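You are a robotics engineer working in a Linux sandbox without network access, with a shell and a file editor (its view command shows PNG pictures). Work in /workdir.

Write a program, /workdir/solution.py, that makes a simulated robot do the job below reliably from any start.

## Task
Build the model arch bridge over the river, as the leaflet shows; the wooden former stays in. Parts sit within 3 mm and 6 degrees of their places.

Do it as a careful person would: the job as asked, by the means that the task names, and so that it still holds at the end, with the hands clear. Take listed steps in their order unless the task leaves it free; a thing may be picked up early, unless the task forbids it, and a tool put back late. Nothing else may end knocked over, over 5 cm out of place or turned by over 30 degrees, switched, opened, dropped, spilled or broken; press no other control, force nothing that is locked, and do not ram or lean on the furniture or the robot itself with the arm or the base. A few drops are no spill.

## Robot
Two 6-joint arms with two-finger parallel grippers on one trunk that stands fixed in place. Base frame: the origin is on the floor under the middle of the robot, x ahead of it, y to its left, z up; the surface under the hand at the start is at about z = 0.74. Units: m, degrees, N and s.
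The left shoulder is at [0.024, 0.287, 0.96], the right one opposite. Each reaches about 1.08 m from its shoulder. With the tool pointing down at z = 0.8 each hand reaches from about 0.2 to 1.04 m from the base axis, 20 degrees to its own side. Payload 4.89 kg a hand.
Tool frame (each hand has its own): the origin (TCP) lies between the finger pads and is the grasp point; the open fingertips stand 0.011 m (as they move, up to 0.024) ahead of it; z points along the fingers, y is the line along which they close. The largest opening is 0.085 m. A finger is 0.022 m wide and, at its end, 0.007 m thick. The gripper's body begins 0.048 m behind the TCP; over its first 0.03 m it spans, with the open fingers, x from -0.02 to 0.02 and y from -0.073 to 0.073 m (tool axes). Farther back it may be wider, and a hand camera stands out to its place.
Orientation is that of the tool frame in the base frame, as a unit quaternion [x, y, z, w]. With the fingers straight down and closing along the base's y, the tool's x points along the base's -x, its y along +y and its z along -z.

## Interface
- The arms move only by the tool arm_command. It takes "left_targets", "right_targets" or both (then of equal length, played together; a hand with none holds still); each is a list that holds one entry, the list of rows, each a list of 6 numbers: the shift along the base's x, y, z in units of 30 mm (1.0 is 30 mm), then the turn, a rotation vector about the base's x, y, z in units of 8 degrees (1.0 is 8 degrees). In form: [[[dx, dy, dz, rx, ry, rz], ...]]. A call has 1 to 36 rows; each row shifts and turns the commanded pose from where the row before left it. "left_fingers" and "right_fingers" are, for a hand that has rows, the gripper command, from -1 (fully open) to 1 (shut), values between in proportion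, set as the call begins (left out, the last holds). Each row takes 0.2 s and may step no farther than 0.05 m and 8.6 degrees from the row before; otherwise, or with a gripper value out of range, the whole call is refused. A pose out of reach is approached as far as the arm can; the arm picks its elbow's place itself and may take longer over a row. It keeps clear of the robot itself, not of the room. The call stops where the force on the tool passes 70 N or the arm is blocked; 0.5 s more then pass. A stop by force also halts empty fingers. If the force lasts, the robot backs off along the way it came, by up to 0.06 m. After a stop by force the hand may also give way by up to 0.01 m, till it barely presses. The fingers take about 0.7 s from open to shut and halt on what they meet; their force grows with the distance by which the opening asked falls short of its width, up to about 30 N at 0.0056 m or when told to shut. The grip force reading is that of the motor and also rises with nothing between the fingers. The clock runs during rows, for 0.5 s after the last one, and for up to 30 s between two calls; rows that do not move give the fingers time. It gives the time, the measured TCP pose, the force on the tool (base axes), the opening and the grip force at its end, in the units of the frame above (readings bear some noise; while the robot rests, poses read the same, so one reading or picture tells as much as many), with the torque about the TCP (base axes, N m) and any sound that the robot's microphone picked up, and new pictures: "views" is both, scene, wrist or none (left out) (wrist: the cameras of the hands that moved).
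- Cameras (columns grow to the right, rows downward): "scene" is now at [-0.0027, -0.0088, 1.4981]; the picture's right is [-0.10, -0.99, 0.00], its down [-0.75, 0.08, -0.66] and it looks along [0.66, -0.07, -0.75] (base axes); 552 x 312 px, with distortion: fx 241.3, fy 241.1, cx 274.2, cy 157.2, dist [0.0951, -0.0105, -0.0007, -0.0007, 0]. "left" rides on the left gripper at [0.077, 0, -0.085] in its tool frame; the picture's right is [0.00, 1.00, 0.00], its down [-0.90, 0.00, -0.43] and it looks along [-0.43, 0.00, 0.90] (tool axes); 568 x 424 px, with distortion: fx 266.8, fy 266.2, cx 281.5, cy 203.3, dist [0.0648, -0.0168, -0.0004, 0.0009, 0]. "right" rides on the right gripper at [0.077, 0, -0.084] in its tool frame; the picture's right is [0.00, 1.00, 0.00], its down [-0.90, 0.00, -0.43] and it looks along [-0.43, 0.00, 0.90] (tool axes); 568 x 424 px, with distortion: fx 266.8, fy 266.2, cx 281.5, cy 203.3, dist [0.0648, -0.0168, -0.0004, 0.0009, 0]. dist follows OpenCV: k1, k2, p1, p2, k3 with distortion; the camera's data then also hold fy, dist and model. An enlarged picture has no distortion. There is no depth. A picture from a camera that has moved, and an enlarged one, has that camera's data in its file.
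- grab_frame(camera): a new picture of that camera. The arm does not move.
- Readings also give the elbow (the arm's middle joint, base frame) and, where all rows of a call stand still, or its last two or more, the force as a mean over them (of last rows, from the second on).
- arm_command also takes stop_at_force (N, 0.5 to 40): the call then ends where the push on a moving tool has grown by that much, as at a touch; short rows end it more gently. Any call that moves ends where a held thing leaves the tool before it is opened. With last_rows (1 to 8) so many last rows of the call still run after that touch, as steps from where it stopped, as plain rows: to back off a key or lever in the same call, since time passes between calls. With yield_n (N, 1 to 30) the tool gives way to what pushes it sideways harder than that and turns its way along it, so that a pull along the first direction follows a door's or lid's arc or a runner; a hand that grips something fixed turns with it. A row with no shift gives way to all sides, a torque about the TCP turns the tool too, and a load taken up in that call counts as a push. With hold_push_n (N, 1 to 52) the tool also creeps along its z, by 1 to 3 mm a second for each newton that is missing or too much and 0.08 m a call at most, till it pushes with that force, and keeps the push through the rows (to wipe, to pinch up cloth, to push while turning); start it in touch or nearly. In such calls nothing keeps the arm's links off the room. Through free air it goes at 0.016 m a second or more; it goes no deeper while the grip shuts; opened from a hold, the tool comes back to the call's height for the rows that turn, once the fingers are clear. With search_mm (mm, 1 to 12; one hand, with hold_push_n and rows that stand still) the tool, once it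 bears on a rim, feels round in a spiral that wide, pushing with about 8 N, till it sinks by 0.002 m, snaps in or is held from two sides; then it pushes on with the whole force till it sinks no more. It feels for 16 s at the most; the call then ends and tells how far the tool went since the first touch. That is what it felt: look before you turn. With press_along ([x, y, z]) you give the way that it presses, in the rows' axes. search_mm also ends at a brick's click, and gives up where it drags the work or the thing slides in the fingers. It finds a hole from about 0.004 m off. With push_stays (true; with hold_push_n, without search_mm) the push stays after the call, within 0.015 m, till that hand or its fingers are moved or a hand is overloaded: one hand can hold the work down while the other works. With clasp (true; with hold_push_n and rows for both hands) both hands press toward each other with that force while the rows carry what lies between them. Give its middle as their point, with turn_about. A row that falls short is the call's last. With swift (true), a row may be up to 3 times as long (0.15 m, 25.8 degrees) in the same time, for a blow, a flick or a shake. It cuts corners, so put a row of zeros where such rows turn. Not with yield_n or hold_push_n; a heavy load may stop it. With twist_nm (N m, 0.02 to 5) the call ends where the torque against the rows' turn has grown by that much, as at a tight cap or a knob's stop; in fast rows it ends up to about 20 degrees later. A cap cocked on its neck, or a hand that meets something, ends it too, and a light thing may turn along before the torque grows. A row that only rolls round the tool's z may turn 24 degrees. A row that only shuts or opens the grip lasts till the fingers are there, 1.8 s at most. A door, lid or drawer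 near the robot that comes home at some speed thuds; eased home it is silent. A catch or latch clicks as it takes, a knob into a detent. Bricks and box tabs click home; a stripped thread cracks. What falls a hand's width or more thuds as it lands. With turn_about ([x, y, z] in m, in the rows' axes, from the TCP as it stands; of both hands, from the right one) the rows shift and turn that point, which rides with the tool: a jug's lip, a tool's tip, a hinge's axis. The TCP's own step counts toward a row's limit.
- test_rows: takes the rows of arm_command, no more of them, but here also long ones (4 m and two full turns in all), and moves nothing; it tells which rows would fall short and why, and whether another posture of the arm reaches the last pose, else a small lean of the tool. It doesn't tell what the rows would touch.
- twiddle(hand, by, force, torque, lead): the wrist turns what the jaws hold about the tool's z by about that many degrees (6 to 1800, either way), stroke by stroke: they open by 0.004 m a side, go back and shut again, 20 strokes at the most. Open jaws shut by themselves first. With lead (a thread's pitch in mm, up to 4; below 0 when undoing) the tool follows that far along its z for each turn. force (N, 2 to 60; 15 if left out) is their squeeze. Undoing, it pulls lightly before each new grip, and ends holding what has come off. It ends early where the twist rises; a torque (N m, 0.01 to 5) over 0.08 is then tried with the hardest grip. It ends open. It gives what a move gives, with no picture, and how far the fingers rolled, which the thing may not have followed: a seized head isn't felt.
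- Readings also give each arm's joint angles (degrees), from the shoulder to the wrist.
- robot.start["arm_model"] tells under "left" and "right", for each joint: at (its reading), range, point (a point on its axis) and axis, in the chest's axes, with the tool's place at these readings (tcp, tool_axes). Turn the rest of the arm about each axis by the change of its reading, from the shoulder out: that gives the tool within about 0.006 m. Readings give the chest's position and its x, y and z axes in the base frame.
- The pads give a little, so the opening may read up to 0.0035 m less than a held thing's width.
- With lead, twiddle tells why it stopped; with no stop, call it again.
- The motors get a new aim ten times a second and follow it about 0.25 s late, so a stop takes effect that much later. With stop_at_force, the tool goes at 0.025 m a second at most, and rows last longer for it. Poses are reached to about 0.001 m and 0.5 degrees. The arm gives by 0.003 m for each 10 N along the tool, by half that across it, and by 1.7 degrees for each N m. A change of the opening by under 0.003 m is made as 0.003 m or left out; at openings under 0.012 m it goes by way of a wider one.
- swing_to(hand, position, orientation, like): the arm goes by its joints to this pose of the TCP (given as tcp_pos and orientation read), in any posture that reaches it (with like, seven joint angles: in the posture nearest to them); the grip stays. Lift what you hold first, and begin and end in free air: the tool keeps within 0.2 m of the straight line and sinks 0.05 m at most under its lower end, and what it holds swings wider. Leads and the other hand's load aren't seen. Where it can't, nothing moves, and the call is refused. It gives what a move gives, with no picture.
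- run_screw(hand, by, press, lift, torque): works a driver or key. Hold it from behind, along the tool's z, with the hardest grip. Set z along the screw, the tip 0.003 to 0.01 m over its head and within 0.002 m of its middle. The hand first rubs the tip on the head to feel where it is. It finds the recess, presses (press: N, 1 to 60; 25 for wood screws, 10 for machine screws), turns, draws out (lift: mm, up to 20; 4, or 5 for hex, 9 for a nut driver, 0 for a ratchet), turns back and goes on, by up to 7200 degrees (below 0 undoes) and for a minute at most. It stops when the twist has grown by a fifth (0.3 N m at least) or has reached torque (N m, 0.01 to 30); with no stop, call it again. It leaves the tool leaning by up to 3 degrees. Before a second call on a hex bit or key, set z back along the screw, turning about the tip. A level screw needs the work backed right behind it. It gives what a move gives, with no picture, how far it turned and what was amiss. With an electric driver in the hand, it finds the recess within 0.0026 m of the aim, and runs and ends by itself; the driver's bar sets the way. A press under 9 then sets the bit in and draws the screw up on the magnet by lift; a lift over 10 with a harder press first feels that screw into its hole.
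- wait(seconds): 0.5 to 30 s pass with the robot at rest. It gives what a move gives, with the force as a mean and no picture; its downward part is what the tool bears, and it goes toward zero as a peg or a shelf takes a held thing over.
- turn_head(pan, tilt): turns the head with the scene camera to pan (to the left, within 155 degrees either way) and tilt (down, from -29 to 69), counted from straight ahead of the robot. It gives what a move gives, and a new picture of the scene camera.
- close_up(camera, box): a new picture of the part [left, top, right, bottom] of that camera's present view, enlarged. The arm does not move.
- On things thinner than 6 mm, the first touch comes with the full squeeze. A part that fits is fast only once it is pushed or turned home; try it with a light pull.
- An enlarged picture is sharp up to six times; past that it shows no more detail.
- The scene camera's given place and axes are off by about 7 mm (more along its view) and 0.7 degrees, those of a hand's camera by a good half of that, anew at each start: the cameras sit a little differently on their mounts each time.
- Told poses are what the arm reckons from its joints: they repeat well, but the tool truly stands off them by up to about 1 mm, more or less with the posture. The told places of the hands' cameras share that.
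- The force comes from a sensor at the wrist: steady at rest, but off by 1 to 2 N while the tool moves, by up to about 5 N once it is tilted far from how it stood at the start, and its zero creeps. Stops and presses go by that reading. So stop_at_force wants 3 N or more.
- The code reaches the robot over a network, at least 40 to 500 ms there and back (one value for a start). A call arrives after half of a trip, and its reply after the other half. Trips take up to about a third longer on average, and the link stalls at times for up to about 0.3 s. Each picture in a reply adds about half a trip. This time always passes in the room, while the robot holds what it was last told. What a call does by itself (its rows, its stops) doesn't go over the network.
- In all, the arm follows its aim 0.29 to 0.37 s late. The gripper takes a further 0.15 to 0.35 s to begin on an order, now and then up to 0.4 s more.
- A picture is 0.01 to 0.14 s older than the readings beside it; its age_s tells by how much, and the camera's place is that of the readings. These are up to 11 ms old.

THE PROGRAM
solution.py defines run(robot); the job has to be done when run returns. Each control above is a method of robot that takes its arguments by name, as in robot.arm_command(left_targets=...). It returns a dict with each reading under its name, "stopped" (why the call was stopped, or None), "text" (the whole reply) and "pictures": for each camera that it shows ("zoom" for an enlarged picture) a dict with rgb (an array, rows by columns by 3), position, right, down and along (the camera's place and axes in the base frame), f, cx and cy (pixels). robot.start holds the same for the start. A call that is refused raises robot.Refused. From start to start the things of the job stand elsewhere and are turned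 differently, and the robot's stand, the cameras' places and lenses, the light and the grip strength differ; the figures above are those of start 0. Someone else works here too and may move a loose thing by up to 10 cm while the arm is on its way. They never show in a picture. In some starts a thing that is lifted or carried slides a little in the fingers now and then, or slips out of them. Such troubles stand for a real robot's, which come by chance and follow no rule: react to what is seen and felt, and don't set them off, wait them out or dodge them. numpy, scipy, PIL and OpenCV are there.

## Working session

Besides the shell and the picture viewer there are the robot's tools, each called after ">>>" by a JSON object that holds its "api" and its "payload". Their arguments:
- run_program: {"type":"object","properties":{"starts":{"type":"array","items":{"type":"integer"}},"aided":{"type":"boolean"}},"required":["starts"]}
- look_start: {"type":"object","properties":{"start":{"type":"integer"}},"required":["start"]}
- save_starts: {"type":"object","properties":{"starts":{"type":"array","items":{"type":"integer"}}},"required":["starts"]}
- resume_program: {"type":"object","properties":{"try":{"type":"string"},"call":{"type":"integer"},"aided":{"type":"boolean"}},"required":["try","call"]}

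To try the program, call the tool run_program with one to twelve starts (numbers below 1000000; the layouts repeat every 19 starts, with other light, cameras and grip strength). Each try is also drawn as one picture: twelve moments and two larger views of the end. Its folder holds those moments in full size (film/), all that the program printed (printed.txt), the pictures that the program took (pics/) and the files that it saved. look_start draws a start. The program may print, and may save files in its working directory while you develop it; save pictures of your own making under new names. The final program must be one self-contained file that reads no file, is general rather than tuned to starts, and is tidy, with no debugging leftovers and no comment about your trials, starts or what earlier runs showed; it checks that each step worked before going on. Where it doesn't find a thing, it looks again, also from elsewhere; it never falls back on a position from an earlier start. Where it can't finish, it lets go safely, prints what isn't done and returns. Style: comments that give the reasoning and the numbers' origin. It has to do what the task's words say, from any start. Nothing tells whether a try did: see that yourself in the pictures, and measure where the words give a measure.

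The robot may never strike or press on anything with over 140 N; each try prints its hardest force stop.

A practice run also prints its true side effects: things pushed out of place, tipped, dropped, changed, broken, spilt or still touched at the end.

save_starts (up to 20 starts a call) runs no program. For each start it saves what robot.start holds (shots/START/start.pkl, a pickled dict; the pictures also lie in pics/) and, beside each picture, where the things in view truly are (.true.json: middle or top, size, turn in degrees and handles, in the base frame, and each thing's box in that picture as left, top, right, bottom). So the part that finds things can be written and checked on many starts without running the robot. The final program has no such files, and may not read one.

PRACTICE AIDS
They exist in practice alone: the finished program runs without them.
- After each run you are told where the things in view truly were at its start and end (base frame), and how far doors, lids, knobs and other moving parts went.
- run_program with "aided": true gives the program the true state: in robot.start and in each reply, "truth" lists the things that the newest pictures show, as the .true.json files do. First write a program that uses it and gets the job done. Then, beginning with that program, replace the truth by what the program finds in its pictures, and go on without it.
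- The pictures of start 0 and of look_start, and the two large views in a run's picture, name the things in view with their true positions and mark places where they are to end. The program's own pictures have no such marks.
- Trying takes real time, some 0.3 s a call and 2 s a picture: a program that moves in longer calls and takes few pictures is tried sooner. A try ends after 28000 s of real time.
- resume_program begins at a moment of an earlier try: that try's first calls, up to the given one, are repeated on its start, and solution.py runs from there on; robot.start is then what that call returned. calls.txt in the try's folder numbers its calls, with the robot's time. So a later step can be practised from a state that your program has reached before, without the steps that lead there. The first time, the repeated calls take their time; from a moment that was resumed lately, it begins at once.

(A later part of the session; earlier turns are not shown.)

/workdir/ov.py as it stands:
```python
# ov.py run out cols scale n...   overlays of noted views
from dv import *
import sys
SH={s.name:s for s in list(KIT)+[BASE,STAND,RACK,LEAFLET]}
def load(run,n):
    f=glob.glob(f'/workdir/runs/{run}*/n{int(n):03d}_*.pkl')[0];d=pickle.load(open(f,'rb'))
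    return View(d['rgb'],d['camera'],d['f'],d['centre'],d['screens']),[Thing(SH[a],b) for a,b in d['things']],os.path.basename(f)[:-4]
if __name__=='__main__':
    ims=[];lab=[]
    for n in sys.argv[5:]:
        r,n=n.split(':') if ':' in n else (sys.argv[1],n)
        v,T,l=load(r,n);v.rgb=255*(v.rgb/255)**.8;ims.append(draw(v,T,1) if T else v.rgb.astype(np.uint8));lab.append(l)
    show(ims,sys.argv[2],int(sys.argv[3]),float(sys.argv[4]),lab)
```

```bash
cd /workdir && sed -n 330,640p src/p6_job.py; cat t21.py; cat ed.py; cat lg.sh
```

```text
        """An action that takes a thing to a free spot, or None."""
        move = self.to_table(thing, np.inf, self.things(thing), accept=accept)
        return move and functools.partial(self.carry, move)

    def eases(self, relay, move, seats):
        """Whether setting a part down in between spares it an awkward carry to its seat."""
        better = self.to_seat([Thing(move.thing.shape, relay.goal)], seats, self.things(move.thing))
        return better and better.cost < move.cost - 10

    def choices(self, shape, seats):
        """What could be done next for a step, the best first; None for what turns out not to work."""
        parts = [thing for thing in self.loose if thing.shape is shape]
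        # Whatever lies on the model comes off first, the topmost before the rest.
        for thing in sorted(filter(self.on_model, self.loose), key=lambda thing: -thing.corners[:, 2].max()):
            if thing in parts and any(apart(thing, Thing(shape, seat)) < 15 for seat in seats):
                yield self.onward(thing, seats, self.things(thing))
            yield self.aside(thing)
        move = self.to_seat(parts, seats, self.things())
        if move and move.cost > 20:
            yield self.aside(move.thing, lambda relay: self.eases(relay, move, seats))
        yield move and functools.partial(self.carry, move)
        for thing in parts:
            yield self.onward(thing, seats, self.things(thing))
        for thing in parts:
            yield self.aside(thing, lambda move: self.onward(Thing(shape, move.goal), seats, self.things(thing)))
        for thing in parts:
            sites = np.array([thing.middle] + [seat[:3, 3] for seat in seats])
            distance = {other: KDTree(sites).query(other.cloud)[0].min() for other in self.loose if other is not thing}
            neighbours = [other for other in sorted(distance, key=distance.get) if distance[other] < 150]
            # The nearest neighbours are thought away one after the other, till that helps.
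            for count in range(1, min(len(neighbours), 5) + 1):
                rest = [other for other in self.things(thing) if other not in neighbours[:count]]
                if self.onward(thing, seats, rest) or self.to_table(thing, np.inf, rest):
                    yield self.aside(neighbours[count - 1])
                    break
        for thing in parts:
            best = min(drags(thing, self.things(thing), self.table), key=lambda way: way[0], default=None)
            yield best and functools.partial(self.drag, thing, *best[1:])

    # -- one carry

    def confirm(self, hand, thing):
        """Measure a loose thing with the hand's camera; it is forgotten if it isn't there."""
        view = hand.look(box_round([thing], 22))
        finder, others = Finder(view, hand.grey, thing.middle), self.things(thing)
        seen = nearby([view], thing, others)
        score = finder.judged(seen, others)[0]
        note("confirm", view, [seen], score, seen.score, difference(thing.pose, seen.pose)[[0, 1, 5]])  #dev
        # In the arm's shadow the colours fade, so a close fit of the edges may make up for them.
        if seen.score < max(0.68, 1.1 - score):
            self.loose.remove(thing)
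            raise Trouble(f"the {thing.shape.name} isn't where it was thought to be", thing.middle)
        upright_tree = not thing.shape.alike and not rest_of(thing)
        thing.pose = shift(*seen.middle - thing.middle) @ thing.pose if upright_tree else seen.pose

    def pick(self, hand, thing, grasp, opening):
        lift, before = lift_over(thing, grasp), Thing(thing.shape, thing.pose)
        self.travel(hand, raised(grasp.tool, lift), opening)
        self.confirm(hand, thing)
        if apart(before, thing) > 5:
            raise Trouble(f"the {thing.shape.name} lies a little elsewhere")
        tool = thing.pose @ inv(before.pose) @ grasp.tool
        hand.move(raised(tool, lift))
        if hand.feel(tool, 4, 12):
            hand.move(raised(tool, lift))
            raise Trouble(f"the fingers met something on the way down to the {thing.shape.name}", thing.middle)
        self.loose.remove(thing)
        if not hand.grip(thing.shape, grasp, tool):
            hand.open_to(opening)
            hand.move(raised(tool, lift))
            raise Trouble(f"the fingers didn't shut on the {thing.shape.name}'s width", thing.middle)

    def two_views(self, hand, shown, guides):
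        """Views of things by a hand and by the head, and how the guides lie off their places in them."""
        near = hand.look(box_round(shown, 30))
        far = self.head.look(box_round(shown, 45), screens=hand.screens)
        frame, far_camera = pose(shown[-1].middle), far.camera

        def offset(values):
            return frame @ shift(*values[:3]) @ turn(Z * values[3]) @ inv(frame)

        def arrange(values):
            cameras = (near, near.camera), (far, offset(values) @ far_camera @ shift(*values[4:]))
            return [(view, camera, Thing(thing.shape, offset(values) @ thing.pose))
                    for view, camera in cameras for thing in guides]

        rest = [thing for thing in self.things() if thing not in guides] + shown[:1]
        values, _ = fit(arrange, [1.2, 1.2, 0.6, 0.3, 1, 1, 1], rest, reaches=(3, 2, 1.5, 1, 0.7))
        note("guides", values, _)  #dev
        return [near, far], offset(values)

    def measure_grip(self, hand, goal, guides):
        """Measure how the held thing sits. Returns the goal, corrected on its guides in the same pictures."""
        tool, load = hand.tool, hand.load
        views, offset = self.two_views(hand, [load, Thing(load.shape, goal)], guides)
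        # The pads let a thing slide along them and turn about their axis, a round one about
        # any. Its weight does most of that, so the leaps spread downward.
        stiff = 0.4 if load.shape.alike else 1.5
        down = unit(-tool[2, :3] * (1, 0, 1))
        seen = load
        for far in (1, 2):
            leaps = [far * np.r_[sunk * down + across * np.cross(Y, down), turned * Y] for sunk, across, turned
                     in itertools.product((0, 5, 10), (0, -5, 5), (0, -5, 5, -10, 10))]
            if seen.score < 0.8:
                seen = max(seen, best_fit(views, load, self.things(), (2, 0.8, 2, stiff, 3, stiff), tool, leaps),
                           key=lambda thing: thing.score)
        note("over", views[0], [seen] + [Thing(t.shape, offset @ t.pose) for t in guides], difference(hand.held.pose, inv(tool) @ seen.pose), seen.score)  #dev
        note("overhead", views[1], [seen] + [Thing(t.shape, offset @ t.pose) for t in guides])  #dev
        hand.held = Thing(load.shape, inv(tool) @ seen.pose, seen.score)
        return offset @ goal

    def lower(self, hand, put, beyond):
        """Lower the held thing until it bears. Returns how far it stays above its place."""
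        hand.move(shift(z=HOVER - 8) @ put, stop_at_force=12)
        free = hand.force  #dev
        hand.feel(shift(z=-beyond) @ put, 0.7, 10)
        note("seat", difference(put, hand.tool), hand.force - free)  #dev
        return hand.tool[2, 3] - put[2, 3]

    def let_go(self, hand, opening):
        hand.play([shift(z=1.0) @ hand.aim])  # takes most of the push off, so that nothing springs away
        hand.open_to(opening)
        hand.move(raised(hand.aim, HOVER + 25))

    def seat(self, hand, move):
        """Put the held part home in its seat, and check it there."""
        shape, place = hand.held.shape, move.put @ move.grasp.grip
        guides = [thing for thing in self.built if thing.shape is DECK] if shape is PARAPET else [self.base] + self.built
        points = cloud_of(self.things(), place[:3, 3])
        # The pockets take a part from 1.4 mm off; their rims stand 3.5 mm or more over the seats.
        for trial in ((0, 0), (0, 0), (1.5, 0), (-1.5, 0), (0, 1.5), (0, -1.5)):
            put = shift(*trial) @ self.measure_grip(hand, place, guides) @ inv(hand.held.pose)
            room = min(room_at(hand.side, shift(z=height) @ put, move.release, points) for height in (0, HOVER))
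            if hand.held.score < 0.72 or room < 0.5:  # a true fit scores over 0.8
                raise Trouble(f"the {shape.name} has slid too far in the fingers to be seated")
            if self.lower(hand, put, 2.5) < 2:
                break
            hand.move(shift(z=HOVER) @ put)
        else:
            raise Trouble(f"the {shape.name} doesn't go home", place[:3, 3])
        self.let_go(hand, move.release)
        thing = Thing(shape, move.goal)
        views, offset = self.two_views(hand, [thing], guides)
        due = Thing(shape, offset @ thing.pose)
        seen = refound(views, due, self.things())
        note("placed", views[0], [seen], seen.score, apart(seen, due), seen.middle - due.middle, difference(due.pose, seen.pose)[3:])  #dev
        note("placedhead", views[1], [seen])  #dev
        self.built.append(thing)
        if seen.score < 0.65 or not in_seat(seen, due):
            raise Trouble(f"the {shape.name} doesn't look right in its seat", thing.middle)
        self.setbacks = 0

    def set_down(self, hand, move):
        """Put the held thing on the table, and check it there."""
        shape, place = hand.held.shape, move.put @ move.grasp.grip
        self.measure_grip(hand, place, [])
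        self.lower(hand, place @ inv(hand.held.pose), 3)
        self.let_go(hand, move.release)
        thing = settled(Thing(shape, place), self.table)
        self.loose.append(thing)
        self.confirm(hand, thing)

    def carry(self, move):
        hand, seats = self.hands[move.side], [seat for _, seats in self.steps for seat in seats]
        note("move", move.thing.shape.name, hand.name, move.thing.middle, rest_of(move.thing), move.cost, "to", move.goal[:3, 3], move.grasp.tool is not None and move.grasp.tool[:3, 2], move.put[:3, 2], move.opening, move.release)  #dev
        if not hand.held:
            self.pick(hand, move.thing, move.grasp, move.opening)
            if self.on_model(move.thing):
                self.sites.append(self.base.middle)  # it may have hidden some damage
        self.travel(hand, shift(z=HOVER) @ move.put @ move.grasp.grip @ inv(hand.held.pose), rise=(25, 3))
        (self.seat if any(move.goal is seat for seat in seats) else self.set_down)(hand, move)

    def unload(self, hand, seats=()):
        """Bring what a hand holds to one of the seats if it can be done, or else to the table."""
        options = [Grasp(None, hand.held.pose, hand.width)], [(0, hand.side)]
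        move = (self.to_seat([hand.load], seats, self.things(), options)
                or self.to_table(hand.load, np.inf, self.things(), options))
        if not move:
            raise Trouble(f"no place to put the {hand.held.shape.name} down")
        self.carry(move)

    def hand_over(self, thing, side, give, opening, place, take):
        """Pass a thing from hand to hand, which turns it about an axis that no single grasp can."""
        giver, taker, shape = self.hands[side], self.hands[-side], thing.shape
        note("handover", shape.name, giver.name, thing.middle, place[:3, 3], give.grip[:3, 3], take.grip[:3, 3])  #dev
        self.pick(giver, thing, give, opening)
        self.travel(giver, place @ inv(giver.held.pose), rise=(25, 0))
        self.measure_grip(giver, place, [])
        self.travel(taker, giver.load.pose @ inv(take.grip) @ shift(z=-80), take.width + 20)
        taker.move(taker.aim @ shift(z=40))
        giver.play([giver.aim])
        view = taker.look(box_round([giver.load], 20))
        view.screens += giver.screens
        seen = fitted([view], giver.load, [], (2, 2, 2, 2, 2, 2))
        note("taking", view, [seen], seen.score, difference(giver.load.pose, seen.pose))  #dev
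        tool = seen.pose @ inv(take.grip)
        taker.move(tool @ shift(z=-40))
        if taker.feel(tool, 4, 10) or not taker.grip(shape, take, tool):
            taker.open_to(take.width + 20)
            taker.move(tool @ shift(z=-80))
            raise Trouble(f"the {taker.name} hand couldn't take the {shape.name} over")
        giver.open_to(give.width + 20)
        giver.move(giver.aim @ shift(z=-80))
        self.park(giver)
        needed, seats = self.open_steps()[0]
        self.unload(taker, seats if needed is shape else ())

    def drag(self, thing, side, tool, slide, place):
        """Slide a thing over the table with the rubber of the shut fingertips."""
        hand, before = self.hands[side], Thing(thing.shape, thing.pose)
        note("drag", thing.shape.name, hand.name, tool[:3, 3], tool[:3, 2], slide)  #dev
        self.travel(hand, shift(z=30) @ tool, 0)
        self.confirm(hand, thing)
        if apart(before, thing) > 5:
            raise Trouble(f"the {thing.shape.name} lies a little elsewhere")
        hand.move(shift(z=8) @ tool)
        free = hand.force  #dev
        hand.feel(shift(z=-2) @ tool, 0.7, 8)
        note("press", hand.force - free, difference(tool, hand.tool))  #dev
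        hand.feel(shift(*slide) @ hand.aim, 4, 20)
        note("dragged", hand.force - free, difference(tool, hand.tool))  #dev
        hand.move(shift(z=30) @ hand.aim)
        thing.pose = place
        self.confirm(hand, thing)

    # -- the whole

    def next_part(self):
        shape, seats = self.open_steps()[0]
        if not any(thing.shape is shape for thing in self.loose):
            self.search_all_over()
        if not any(thing.shape is shape for thing in self.loose):
            raise Trouble(f"no {shape.name} is to be seen", self.base.middle)
        for thing, seat in itertools.product(self.loose, seats):
            if thing.shape is shape and in_seat(thing, Thing(shape, seat)):  # it has fallen into place
                self.loose.remove(thing)
                self.built.append(Thing(shape, seat))
                return
        # If a part has been knocked out, those of the later steps come off again. The trees stand clear.
        number = next(k for k, (_, step) in enumerate(self.steps) if any(seat is seats[0] for seat in step))
        later = [seat for _, step in self.steps[number + 1:-1] for seat in step]
        for thing in self.built[:]:
            if any(thing.pose is seat for seat in later):
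                self.built.remove(thing)
                self.loose.append(Thing(thing.shape, thing.pose.copy()))
        action = next(filter(None, self.choices(shape, seats)), None)
        if not action:
            # They may have been seen wrongly, so they are looked for anew.
            self.loose = [thing for thing in self.loose if thing.shape is not shape]
            raise Trouble(f"no {shape.name} can be brought to its seat", self.base.middle)
        action()

    def advance(self):
        """Do the next thing that is due."""
        holders = [hand for hand in self.hands.values() if hand.held]
        if self.preparations:
            self.preparations[0]()
            del self.preparations[0]
        elif holders:
            self.unload(holders[0])
        elif self.sites:
            self.take_stock(self.sites[0])
            del self.sites[0]
        else:
            self.next_part()
            if not self.open_steps():
                self.sites.append(self.base.middle)

    def attempt(self, action, *arguments):
        try:
            action(*arguments)
        except Trouble as trouble:
            print(f"Setback: {trouble}.")
            note("TROUBLE", trouble)  #dev
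            self.setbacks += 1
            if trouble.site is not None and not self.preparations:
                self.sites.append(trouble.site)

    def put_down_here(self, hand):
        """The last resort: lower the held thing onto whatever is under it."""
        hand.feel(shift(z=self.table - 2 - hand.load.corners[:, 2].min()) @ hand.aim, 3, 5)
        self.let_go(hand, hand.width + 9)

    def build(self):
        # The 15 parts take about 20 rounds; the rest is for setbacks.
        for _ in range(100):
            if self.setbacks > 10 or not (self.preparations or self.sites or self.open_steps()):
                break
            self.attempt(self.advance)
        for hand in self.hands.values():
            for ending in (self.unload, self.put_down_here):
                if hand.held:
                    self.attempt(ending, hand)
            self.attempt(self.park, hand)
        if self.preparations:
            print("Not done: the whole bridge.")
        for shape, seats in self.open_steps():
            print(f"Not done: {len(seats)} x {shape.name}.")
        note("end", len(self.built))  #dev


def run(robot):
    Builder(robot).build()
# t21.py run:n ... : take_stock offline on stock views, then plan
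from t19 import *
from t13 import *
def case(run,n):
    F,T,site=stock(run,n)
    e=pickle.load(open(glob.glob(f'/workdir/runs/{run}/n{n:03d}_stock.pkl')[0],'rb'))['extra'];nf,nl=e[4:6]
    b=Builder(Fake());b.base=T[0];b.fixtures=T[:nf];b.loose=T[nf:nf+nl];b.lay_out()
    for t in T[nf+nl:]:
        b.built.append(Thing(t.shape,min((s for sh,se in b.steps if sh is t.shape for s in se),key=lambda s:norm(s-t.pose))))
    it=iter([[f] for f in F] if len(F)==3 else [[]]*(3-len(F))+[[f] for f in F]);b.hand_finder=b.head_finder=lambda *a:list(next(it));b.search_all_over=lambda:None
    return b,site
if __name__=='__main__':
  for a in sys.argv[1:]:
    run,n=a.split(':');b,site=case(run,int(n));L0=[(t.shape,t.middle) for t in b.loose];B0=list(b.built);t0=time.time();b.take_stock(site)
    print(a,f'{time.time()-t0:.0f}s','new:',*[f'{t.shape.name[:9]} {t.score:.2f} {t.middle.round()} r{rest_of(t)};' for t in b.loose if not any(s is t.shape and norm(m-t.middle)<5 for s,m in L0)],
      'unbuilt:',*[t.shape.name[:6] for t in B0 if t not in b.built],'missing:',*[s.name[:6] for s in b.missing()],end=' ',flush=True)
    if os.environ.get('P'):
        t0=time.time();b.carry=lambda m:print('carry',m.thing.shape.name,m.side,round(m.cost),m.goal[:3,3].round(),end='');b.drag=lambda t,s,tool,sl,p:print('drag',s,tool[:3,3].round(),tool[:3,2].round(2),sl.round(),end='');b.hand_over=lambda t,s,*a:print('handover',s,end='')
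        try: b.next_part()
        except Trouble as e: print(e,end='')
        print(f' {time.time()-t0:.0f}s',end='')
    print(flush=True)
def sub(f,a,b,n=1):
    f='/workdir/src/'+[x for x in __import__('os').listdir('/workdir/src') if x.startswith(f)][0]
    s=open(f).read();assert s.count(a)==n,(f,a,s.count(a))
    open(f,'w').write(s.replace(a,b))
def cut(f,a,b,new):
    "replace from the start of a up to the start of b"
    f='/workdir/src/'+[x for x in __import__('os').listdir('/workdir/src') if x.startswith(f)][0]
    s=open(f).read();assert s.count(a)==1,(a,s.count(a));i=s.index(a);j=s.index(b,i+1) if b else len(s)
    open(f,'w').write(s[:i]+new+s[j:])
#!/bin/bash
# lg.sh run : the noteworthy lines of each start's log
for d in /workdir/runs/$1*; do echo "== $(basename $d)"; python3 - $d <<'Q'
import sys,re
L=open(sys.argv[1]+'/log.txt').read().split('\n')
num=lambda s:[float(x) for x in re.findall(r'-?\d+\.?\d*',s)]
crash=False
for i,l in enumerate(L):
    w=l.split('] ',1)[-1];t=w.split(' ')[0];show=t in('TROUBLE','CRASH','missing','handover','drag','press','dragged','taking','end','INJECT','askew') or (l and not l.startswith('[') and i>len(L)-9)
    if t=='mounts': show=num(w)[19]<.9
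    if t=='over':
        n=num(w);show=max(abs(n[1]),abs(n[2]))>2.5 or abs(n[3])>8 or max(map(abs,n[4:7]))>3 or n[7]<.78
    if t=='confirm': n=num(w);show=n[1]<.5 or n[2]<.65
    if t=='placed': n=num(w);show=n[1]<.75 or n[2]>2.4
    if t=='seat': n=num(w);show=abs(n[2])>1.6 or n[8]<1.5
    if t=='recheck': n=num(w);show=(n[0]<.5 or n[3]>3.4) and n[1]>.5
    if t=='move':
        n=num(w);show=n[3]>0 or n[4]>16 or n[7]<742
    if show:
        l=re.sub(r'^\[(\d+) \d+s (\d+)r\]',r'\1/\2',l);l=re.sub(r'(\d{2,})\.\d*',r'\1',l)
        print(re.sub(r' +',' ',l).replace('[ ','[')[:int(__import__('os').environ.get('W',130))])
Q
done
```

```bash
cd /workdir && cat t19.py | head -40; cat t13.py | head -40; grep -n -E "move tree|TROUBLE|INJECT|placed|seat |over |recheck tree" runs/019_start24/log.txt | tail -70 | cut -c1-230
```

```text
# t19.py run n [shape-to-forget...] : offline search on stock views
from ov import *
import sys
def stock(run,n):
    F=[]
    for k in range(n,n+3):
        f=glob.glob(f'/workdir/runs/{run}/n{k:03d}_stock.pkl')
        if not f: break
        v,T,l=load(run,k);e=pickle.load(open(f[0],'rb'))['extra'];F.append(Finder(v,e[1],e[3]))
    return F,T,e[3]
if __name__=='__main__':
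    run,n=sys.argv[1],int(sys.argv[2]);F,T,site=stock(run,n)
    for name in sys.argv[3:]:
        t=[x for x in T if x.shape.name.startswith(name)][-1];K=[x for x in T if x is not t];t0=time.time()
        o=askew_offers(F,t.shape,grid(pose(site),(-200,200),(-200,200)),K)
        r=sorted([(round(verdict(F,refitted(F,x,K),K)[0],2),round(apart(x,t),1)) for x in o],reverse=True)
        print(name,f'{time.time()-t0:.0f}s',[(float(a),float(b)) for a,b in r[:6]],flush=True)
# offline planner test: t13.py layouts...
from dv import *
import sys
class Fake:
    start=dict(pictures=dict(scene=0,left=0,right=0),left_tcp_pos=[.4,.58,1.08],right_tcp_pos=[.4,-.58,1.08],left_orientation=[0,1,0,0],right_orientation=[0,1,0,0])
def settle(shape,place):
    thing=Thing(shape,place)
    thing.pose = pose(thing.middle) @ upending(-place[:3, :3] @ rests(shape)[rest_of(thing)][2, :3]) @ shift(*-thing.middle) @ place
    thing.pose = shift(z=740 - thing.corners[:, 2].min()) @ thing.pose
    return thing
def simulate(fx,loose,stopat=None,built=0,hook=None):
    b=Builder(Fake());b.base=fx[0];b.fixtures=fx;b.loose=loose;b.steps=[(sh,[b.base.pose@x for x in se]) for sh,se in STEPS];o=[]
    tl=lambda T:round(float(angle_between(-T[2,:3],Z)))
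    for k in range(40):
        if not b.open_steps(): break
        shape,seats=b.open_steps()[0]
        if hook: hook(b,shape,o)
        t1=time.time();a=next(filter(None,b.choices(shape,seats)),None);dt=time.time()-t1
        if not a:
            o.append(f'{shape.name[:4].upper()}:NONE({dt:.0f}s)');b.loose.remove([t for t in b.loose if t.shape is shape][0]);b.built.append(Thing(shape,seats[0]));continue
        if a.func.__name__=='hand_over':
            t,side,give,op,place,take=a.args;b.loose.remove(t);o.append(f'{t.shape.name[:4]}:HO({dt:.0f}s)')
            h=b.hands[-side];h.aim=place@inv(take.grip);opt=[Grasp(None,take.grip,take.width)],[(0,-side)];T=Thing(t.shape,place)
            m=b.to_seat([T],seats,b.things(),opt) or b.to_table(T,np.inf,b.things(),opt)
            if not m: o.append('NOPUT');b.built.append(Thing(shape,seats[0]));continue
        elif a.func.__name__=='drag':
            t=a.args[0];t.pose=shift(*a.args[-1])@t.pose;o.append(f'{t.shape.name[:4]}:DRAG({dt:.0f}s)');continue
        else:
            m=a.args[0];b.loose.remove(m.thing)
        if any(m.goal is x for x in seats):
            b.built.append(Thing(shape,m.goal))
            if m.cost>13 or dt>15: o.append(f"{shape.name[:4]}:{'LR'[m.side<0]}{m.cost:.0f}/t{tl(m.grasp.tool) if m.grasp.tool is not None else '-'},{tl(m.put)}({dt:.0f}s)")
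        else:
            t=settle(m.thing.shape,m.put@m.grasp.grip);b.loose.append(t);o.append(f'{t.shape.name[:4]}:T{rest_of(m.thing)}>{rest_of(t)}({dt:.0f}s)')
    return o
if __name__=='__main__':
    for s in map(int,sys.argv[1:]):
        t0=time.time();o=simulate(fixtures(s),true_things(s));print(s,f'{time.time()-t0:.0f}s',' '.join(o),flush=True)
864:[1284 4051s 4772r] over #352 [-0.11  0.15  0.07 -0.17  0.   -0.21] 0.76
867:[1286 4062s 4783r] seat [-0.38 -0.48  4.23 -0.25 -0.    0.07] [-0.2 -0.4  0.5]
869:[1289 4063s 4788r] over #354 [ 0.07  0.11  0.12 -0.11  0.11  0.05] 0.83
872:[1291 4072s 4797r] seat [ 0.69 -0.18  4.55 -0.03  0.1   0.08] [0.1 0.5 2.3]
873:[1292 4074s 4799r] TROUBLE the parapet doesn't go home
876:[1295 4079s 4805r] over #356 [-2.83  0.26  1.19 -0.05 -1.89  0.2 ] 0.87
878:[1297 4087s 4811r] seat [-0.34 -0.38 -0.11  0.05 -0.12 -0.13] [-1.6  1.1  6. ]
885:[1315 4120s 4834r] recheck tree False 0.70 0.75 0.78 0.22 0.12 False
886:[1315 4120s 4834r] recheck tree True 0.70 1.93 0.97 0.33 0.31 False
895:[1329 4155s 4855r] recheck tree False 0.74 1.71 0.77 0.14 0.10 False
898:[1329 4155s 4855r] recheck tree True 0.66 2.02 0.95 0.37 0.26 False
908:[1338 4188s 4885r] over #366 [ 0.08  0.3  -2.51  0.76  0.61  0.08] 0.88
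911:[1340 4195s 4892r] seat [ 0.6  -0.15  6.5  -0.18  0.22  0.08] [ 0.4 -0.2  1.3]
913:[1343 4196s 4895r] over #368 [-0.02 -0.32  0.31  0.48  0.05 -0.  ] 0.88
915:[1345 4204s 4903r] seat [ 0.42 -0.1   1.28  0.09  0.06 -0.25] [-0.7 -1.   7.6]
917:[1350 4209s 4909r] placed #370 0.88 1.52 [ 0.16 -0.18  1.27] [-0.05 -1.15  0.04]
918:[1350 4209s 4909r] placedhead #371
923:[1365 4248s 4932r] recheck tree False 0.67 0.77 0.78 0.40 0.21 False
925:[1365 4248s 4933r] recheck tree True 0.72 2.07 0.96 0.40 0.35 False
935:[1373 4280s 4963r] over #376 [ 0.53 -0.04  0.77 -0.05  0.63  0.08] 0.84
938:[1375 4289s 4973r] seat [-0.14  0.03  4.58  0.15 -0.37  0.06] [-0.6  0.2  1.3]
940:[1378 4290s 4978r] over #378 [-0.19 -0.12  0.37  0.02  0.15 -0.03] 0.81
943:[1380 4299s 4989r] seat [ 0.23 -0.22  4.15 -0.03 -0.03  0.22] [0.2 0.3 1.5]
945:[1383 4301s 4994r] over #380 [ 0.06  0.11 -0.13  0.05  0.17  0.05] 0.81
948:[1385 4310s 5004r] seat [-0.19 -0.44  3.83  0.14  0.02  0.19] [ 0.  -0.4  1.3]
950:[1388 4311s 5008r] over #382 [ 0.05 -0.11  0.47  0.06  0.14 -0.02] 0.86
953:[1390 4320s 5018r] seat [ 0.35  0.33  3.9   0.19 -0.   -0.14] [0.7 0.7 1. ]
955:[1393 4322s 5023r] over #384 [ 0.15  0.   -0.68  0.03  0.22  0.1 ] 0.86
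958:[1395 4331s 5034r] seat [ 0.02 -0.25  4.28  0.33 -0.05  0.13] [0.3 0.7 0.9]
960:[1398 4332s 5038r] over #386 [-0.1  -0.1  -0.39  0.   -0.34 -0.  ] 0.84
963:[1400 4342s 5047r] seat [-0.14 -0.2   4.67 -0.09 -0.29 -0.34] [-0.2 -0.1  1.6]
964:[1401 4343s 5049r] TROUBLE the parapet doesn't go home
967:[1404 4350s 5057r] over #388 [-2.13 -0.26  0.71  0.18  0.66 -0.  ] 0.86
969:[1406 4358s 5063r] seat [ 0.17 -0.23 -0.96  0.16  0.25  0.06] [-0.7  1.   6. ]
975:[1424 4391s 5083r] recheck tree False 0.70 0.34 0.75 1.89 0.90 False
977:[1424 4391s 5083r] recheck tree True 0.68 2.13 0.91 0.34 0.20 False
987:[1432 4422s 5112r] over #395 [-0.67 -0.22  1.06  0.16  0.34  0.16] 0.83
990:[1434 4431s 5121r] seat [-0.05 -0.51  3.91  0.18 -0.   -0.03] [0.3 0.5 1.1]
992:[1437 4432s 5127r] over #397 [-0.12  0.11 -0.35  0.07 -0.08 -0.07] 0.79
995:[1439 4443s 5137r] seat [ 0.64  0.15  4.17  0.02  0.14 -0.2 ] [-0.6  0.   1.5]
997:[1442 4445s 5141r] over #399 [ 0.   -0.05  0.4   0.08  0.47 -0.04] 0.86
1000:[1444 4454s 5151r] seat [-0.45 -0.21  4.12  0.41  0.14  0.23] [0.  0.1 1.4]
1002:[1447 4456s 5155r] over #401 [-0.1  -0.02  0.57 -0.02 -0.15  0.01] 0.84
1005:[1449 4465s 5165r] seat [0.48 0.23 3.55 0.17 0.04 0.3 ] [-0.1  0.1  1.3]
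1007:[1452 4466s 5169r] over #403 [ 0.04  0.15 -0.07  0.04  0.29  0.04] 0.82
1010:[1454 4476s 5177r] seat [ 0.24 -0.23  3.68  0.14 -0.08 -0.07] [-0.2  0.4  1.6]
1012:[1457 4477s 5182r] over #405 [ 0.27 -0.16 -0.95  0.06 -0.19  0.  ] 0.83
1015:[1459 4486s 5190r] seat [ 0.07 -0.44  4.46 -0.05 -0.02  0.1 ] [ 0.5 -0.1  2.2]
1016:[1460 4488s 5191r] TROUBLE the parapet doesn't go home
1019:[1463 4494s 5200r] over #407 [ 2.2  -0.42  0.37  0.27 -0.74  0.01] 0.79
1021:[1465 4503s 5207r] seat [ 0.55 -0.09 -0.94  0.09  0.29  0.22] [0.1 0.5 5.1]
1027:[1484 4541s 5230r] recheck tree False 0.70 0.32 0.81 2.33 2.15 False
1029:[1484 4541s 5230r] recheck tree True 0.67 2.13 0.92 0.34 0.19 False
1039:[1492 4569s 5259r] over #414 [ 0.37 -0.03  0.91  0.04  0.31  0.16] 0.83
1042:[1494 4578s 5269r] seat [ 0.34 -0.01  4.56 -0.23 -0.28  0.09] [ 0.2 -0.1  1.1]
1044:[1497 4580s 5273r] over #416 [-0.51 -0.11 -0.23 -0.01 -0.2   0.  ] 0.81
1047:[1499 4589s 5282r] seat [ 0.68 -0.06  4.08 -0.19  0.38  0.05] [0.5 0.5 1.2]
1049:[1502 4591s 5286r] over #418 [ 0.46 -0.07  0.45  0.05  0.6   0.05] 0.86
1052:[1504 4600s 5296r] seat [ 0.14  0.29  4.09 -0.22 -0.56 -0.24] [-0.2 -0.3  1. ]
1054:[1507 4602s 5301r] over #420 [-0.09  0.47  0.76  0.02  0.08 -0.26] 0.82
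1057:[1509 4612s 5310r] seat [-0.3  -0.03  3.6  -0.22 -0.34 -0.16] [0.1 0.3 1. ]
1059:[1512 4613s 5314r] over #422 [ 0.23 -0.32 -0.27 -0.16  0.26  0.23] 0.87
1062:[1514 4623s 5323r] seat [ 0.02 -0.19  4.02 -0.16 -0.18 -0.19] [0.3 0.  0.9]
1064:[1517 4624s 5327r] over #424 [ 0.16  0.13 -0.47 -0.13  0.38 -0.  ] 0.83
1067:[1519 4634s 5337r] seat [-0.22  0.4   5.09 -0.22 -0.05  0.25] [-0.5  0.8  1.3]
1068:[1520 4636s 5339r] TROUBLE the parapet doesn't go home
1071:[1523 4642s 5347r] over #426 [-0.76  0.01  5.13 -0.09 -0.34 -0.04] 0.85
1073:[1525 4651s 5353r] seat [ 0.16  0.04 -3.77 -0.17  0.17 -0.37] [ 0.2 -0.4 -0.1]
1079:[1544 4692s 5375r] recheck tree False 0.69 0.32 0.77 2.18 1.82 False
1081:[1544 4692s 5375r] recheck tree True 0.68 2.13 0.91 0.39 0.23 False
```

```bash
cd /workdir; cat ov.py; nproc; free -g
```

```text
# ov.py run out cols scale n...   overlays of noted views
from dv import *
import sys
SH={s.name:s for s in list(KIT)+[BASE,STAND,RACK,LEAFLET]}
def load(run,n):
    f=glob.glob(f'/workdir/runs/{run}*/n{int(n):03d}_*.pkl')[0];d=pickle.load(open(f,'rb'))
    return View(d['rgb'],d['camera'],d['f'],d['centre'],d['screens']),[Thing(SH[a],b) for a,b in d['things']],os.path.basename(f)[:-4]
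if __name__=='__main__':
    ims=[];lab=[]
    for n in sys.argv[5:]:
        r,n=n.split(':') if ':' in n else (sys.argv[1],n)
        v,T,l=load(r,n);v.rgb=255*(v.rgb/255)**.8;ims.append(draw(v,T,1) if T else v.rgb.astype(np.uint8));lab.append(l)
    show(ims,sys.argv[2],int(sys.argv[3]),float(sys.argv[4]),lab)
2
               total        used        free      shared  buff/cache   available
Mem:               3           0           3           0           0           3
Swap:              0           0           0
```

```bash
cd /workdir && grep -n -E "move |TROUBLE|INJECT|placed |missing|recheck tree|confirm" runs/019_start24/log.txt | sed -n 40,110p | cut -c1-220
```

```text
133:[246 688s 514r] TROUBLE the parapet is no longer in the fingers
137:[260 719s 534r] recheck tree False 0.79 3.00 0.98 0.15 0.15 False
138:[260 719s 534r] recheck tree False 0.82 1.00 0.97 1.41 1.41 False
140:[260 719s 551r] missing #75 parapet 0.68 [864.  67. 764.]; [0]
147:[260 719s 582r] move parapet right [863.56  66.73 763.94] 0 33.20 to [565.9  240.36 740.4 ] [-0.15  0.7  -0.7 ] [ 0.61  0.35 -0.71] 22.50 22.50
148:[265 763s 602r] confirm #76 0.87 0.87 [ 0.19  0.74 -0.1 ]
154:[278 802s 641r] confirm #79 0.67 0.74 [-0.91 -0.06  0.33]
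159:[294 844s 666r] recheck tree False 0.82 2.31 0.96 1.31 1.31 False
160:[294 844s 666r] recheck tree False 0.80 3.00 0.99 0.07 0.07 False
168:[294 844s 690r] move parapet left [564.99 240.3  751.26] 0 4.59 to [825.62  20.03 835.71] [-0.  0. -1.] [ 0. -0. -1.] 22.50 22.50
169:[296 873s 702r] confirm #83 0.71 0.64 [-0.33 -0.77 -0.66]
170:[296 873s 702r] TROUBLE the parapet isn't where it was thought to be
175:[312 904s 720r] recheck tree False 0.83 1.74 0.99 0.15 0.15 False
176:[312 904s 720r] recheck tree False 0.83 2.90 0.98 0.13 0.13 False
177:[312 904s 744r] missing #87 parapet 0.74 [706.  43. 885.]; [1]
184:[312 904s 747r] move parapet left [706.35  43.21 885.32] 1 19.79 to [605.92 253.2  769.24] [-0.24  0.12 -0.96] [-0.66 -0.05 -0.75] 36 36
185:[314 937s 760r] confirm #88 0.08 0.17 [-1.25 -1.43  0.22]
186:[314 937s 760r] TROUBLE the parapet isn't where it was thought to be
190:[328 967s 777r] recheck tree False 0.82 3.00 0.98 0.11 0.11 False
191:[328 967s 777r] recheck tree False 0.82 3.00 0.96 0.05 0.05 False
193:[328 967s 799r] missing #92 parapet 0.79 [565. 240. 751.]; [2]
200:[328 967s 808r] move parapet right [ 980.05 -251.71  751.26] 0 14.22 to [825.62  20.03 835.71] [ 0. -0. -1.] [ 0.  0. -1.] 22.50 22.50
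201:[330 1006s 829r] confirm #93 0.92 0.97 [-0.42  0.18  0.14]
208:[343 1030s 855r] placed #96 0.84 1.25 [0.33 0.33 0.23] [ 0.04 -2.07  0.26]
211:[346 1058s 878r] confirm #98 0.60 0.66 [-0.3  -0.03  0.01]
212:[346 1058s 878r] TROUBLE the parapet isn't where it was thought to be
216:[363 1092s 899r] recheck tree False 0.82 1.67 0.99 0.18 0.18 False
217:[363 1092s 899r] recheck tree False 0.83 2.89 0.99 0.01 0.01 False
218:[363 1092s 924r] missing #102 parapet 0.74 [565. 240. 751.]; [2]
226:[365 1131s 958r] confirm #103 0.64 0.66 [-0.26 -0.31  0.1 ]
227:[365 1131s 958r] TROUBLE the parapet isn't where it was thought to be
231:[382 1164s 979r] recheck tree False 0.83 2.92 0.98 0.04 0.04 False
232:[382 1164s 979r] recheck tree False 0.83 1.79 0.99 0.05 0.05 False
233:[382 1164s 1004r] missing #107 parapet 0.81 [701.  32. 891.]; [3]
240:[382 1164s 1009r] move parapet left [700.51  32.16 891.28] 3 21.69 to [ 545.4  -166.73  768.47] [-0.3   0.04 -0.95] [ 0.61  0.03 -0.79] 36 36
241:[384 1198s 1024r] confirm #108 0.10 0.24 [0.04 6.39 0.14]
242:[384 1198s 1024r] TROUBLE the parapet isn't where it was thought to be
246:[398 1229s 1043r] recheck tree False 0.81 3.00 0.97 0.10 0.10 False
247:[398 1229s 1043r] recheck tree False 0.81 3.00 0.97 0.07 0.07 False
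248:[398 1229s 1062r] missing #112 parapet 0.65 [553. 233. 751.]; [0]
255:[398 1229s 1073r] move parapet right [552.73 233.18 751.26] 0 10.68 to [785.62  20.08 835.71] [-0.  0. -1.] [ 0.  0. -1.] 22.50 22.50
256:[401 1270s 1090r] confirm #113 0.75 0.88 [ 0.37 -0.52 -0.04]
261:[408 1289s 1110r] TROUBLE the parapet has slid too far in the fingers to be seated
262:[408 1289s 1110r] move parapet right [785.84  22.68 864.42] 0 3.27 to [605.92 260.31 740.4 ] False [ 0.07  0.   -1.  ] 8.00 22.00
267:[418 1321s 1138r] confirm #118 0.65 0.78 [ 0.51 -0.97  0.28]
268:[418 1321s 1141r] move parapet right [606.44 259.34 751.26] 0 14.02 to [785.62  20.08 835.71] [-0.  0. -1.] [ 0.  0. -1.] 22.50 22.50
269:[420 1328s 1145r] confirm #119 0.77 0.84 [-0.58  0.16 -0.07]
276:[433 1357s 1177r] placed #122 0.79 1.25 [-0.12  0.22 -1.08] [-0.03 -0.03  0.2 ]
278:[433 1357s 1179r] move tree right [614.77  38.23 791.4 ] 0 0.03 to [859.51 -72.01 744.41] [ 0.  0. -1.] [-0.  0. -1.] 43.80 43.80
279:[435 1366s 1183r] confirm #124 0.74 0.99 [ 0.02 -0.59 -1.62]
286:[448 1393s 1204r] placed #127 0.87 7.12 [ 2.48 -3.54  1.24] [ 3.61 -0.56 -0.94]
288:[448 1393s 1204r] TROUBLE the tree doesn't look right in its seat
292:[463 1427s 1223r] recheck tree False 0.80 2.95 0.99 0.16 0.16 False
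293:[463 1427s 1224r] recheck tree True 0.59 2.05 0.61 7.54 5.38 False
301:[463 1427s 1415r] move tree left [735.37  94.77 791.4 ] 0 23.91 to [656.79 107.03 752.63] [ 0.45 -0.67 -0.59] [ 0.54  0.18 -0.83] 43.80 43.80
302:[466 1470s 1433r] confirm #132 0.84 1.00 [-0.58  0.27  3.15]
308:[478 1499s 1454r] confirm #135 0.58 0.96 [-0.22  7.18 -1.22]
309:[478 1499s 1469r] move tree left [605.92 108.63 754.72] 1 14.31 to [565.72 100.36 740.4 ] [ 0.8   0.16 -0.58] [-0.55 -0.   -0.83] 43.80 43.80
310:[481 1524s 1480r] confirm #136 0.58 1.00 [-0.52  0.36 -0.02]
312:[485 1534s 1485r] INJECT tree [595.7  106.88 800.5 ] 11 32
313:[487 1537s 1487r] TROUBLE the tree is no longer in the fingers
317:[504 1569s 1512r] missing #140 tree 0.73 [597. 105. 755.]; [1]
318:[504 1569s 1512r] recheck tree True 0.00 0.00 0.73 11.74 10.95 False
326:[504 1569s 1525r] move tree left [597.12 105.35 754.72] 1 18.25 to [565.7   80.36 740.4 ] [ 0.81 -0.08 -0.58] [-0.39 -0.39 -0.83] 43.80 43.80
327:[507 1601s 1538r] confirm #141 0.55 0.98 [-1.19 -0.33 -0.05]
334:[519 1629s 1560r] confirm #144 0.01 0.22 [-0.06 -4.26  0.14]
335:[519 1629s 1560r] TROUBLE the tree isn't where it was thought to be
339:[535 1658s 1587r] missing #148 tree 0.71 [546.   8. 755.]; [1]
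340:[535 1658s 1587r] recheck tree True 0.00 0.00 0.96 10.04 10.03 False
348:[535 1658s 1601r] move tree left [546.19   8.41 754.72] 1 20.37 to [585.6    0.33 740.4 ] [ 0.27  0.77 -0.58] [ 0.55 -0.   -0.83] 43.80 43.80
349:[537 1688s 1613r] confirm #149 0.48 0.96 [-0.05 -0.94  0.03]
```

```bash
cd /workdir && python3 ov.py 019_start24 v/o.png 3 0.9 125 126 127 128 129 130 && sed -n 278,300p runs/019_start24/log.txt | cut -c1-200
```

```text
[433 1357s 1179r] move tree right [614.77  38.23 791.4 ] 0 0.03 to [859.51 -72.01 744.41] [ 0.  0. -1.] [-0.  0. -1.] 43.80 43.80
[435 1366s 1183r] confirm #124 0.74 0.99 [ 0.02 -0.59 -1.62]
[438 1374s 1187r] shut 29.70 29.80 [ 0.4 -1.5  1.6] [ 0.11  0.2  -0.16  0.01  0.34 -0.13]
[441 1380s 1193r] guides [ 0.24 -0.11  0.71  0.05 -0.29 -0.38 -0.31] 0.81
[441 1380s 1193r] over #125 [0.68 0.19 0.06 0.18 0.67 0.32] 0.92
[441 1380s 1193r] overhead #126
[443 1388s 1199r] seat [ 0.11 -0.35 -0.78  0.18  0.13  0.16] [-0.4 -0.2  4. ]
[448 1393s 1203r] guides [ 0.3  -0.12  0.53  0.14 -0.3  -0.38  0.12] 0.83
[448 1393s 1204r] placed #127 0.87 7.12 [ 2.48 -3.54  1.24] [ 3.61 -0.56 -0.94]
[448 1393s 1204r] placedhead #128
[448 1393s 1204r] TROUBLE the tree doesn't look right in its seat
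[463 1427s 1223r] stock #129 grey [80.56 73.1  70.48] site [859.51 -72.01 740.41] 4 1
[463 1427s 1223r] stock #130 grey [116.93 107.38 103.57] site [859.51 -72.01 740.41] 4 1
[463 1427s 1223r] stock #131 grey [101.52  89.76  83.98] site [859.51 -72.01 740.41] 4 1
[463 1427s 1223r] recheck tree False 0.80 2.95 0.99 0.16 0.16 False
[463 1427s 1224r] recheck tree True 0.59 2.05 0.61 7.54 5.38 False
[463 1427s 1225r] recheck parapet True 0.88 2.66 0.89 1.73 0.53 False
[463 1427s 1225r] recheck parapet True 0.88 2.52 0.88 2.19 0.91 False
[463 1427s 1226r] recheck keystone True 0.98 0.21 0.00 0.00 0.00 True
[463 1427s 1226r] recheck arch segment True 0.84 0.30 0.00 0.00 0.00 True
[463 1427s 1227r] recheck arch segment True 0.75 0.30 0.00 0.00 0.00 True
[463 1427s 1227r] recheck arch segment True 0.85 0.24 0.00 0.00 0.00 True
[463 1427s 1227r] recheck arch segment True 0.81 0.22 0.00 0.00 0.00 True
```

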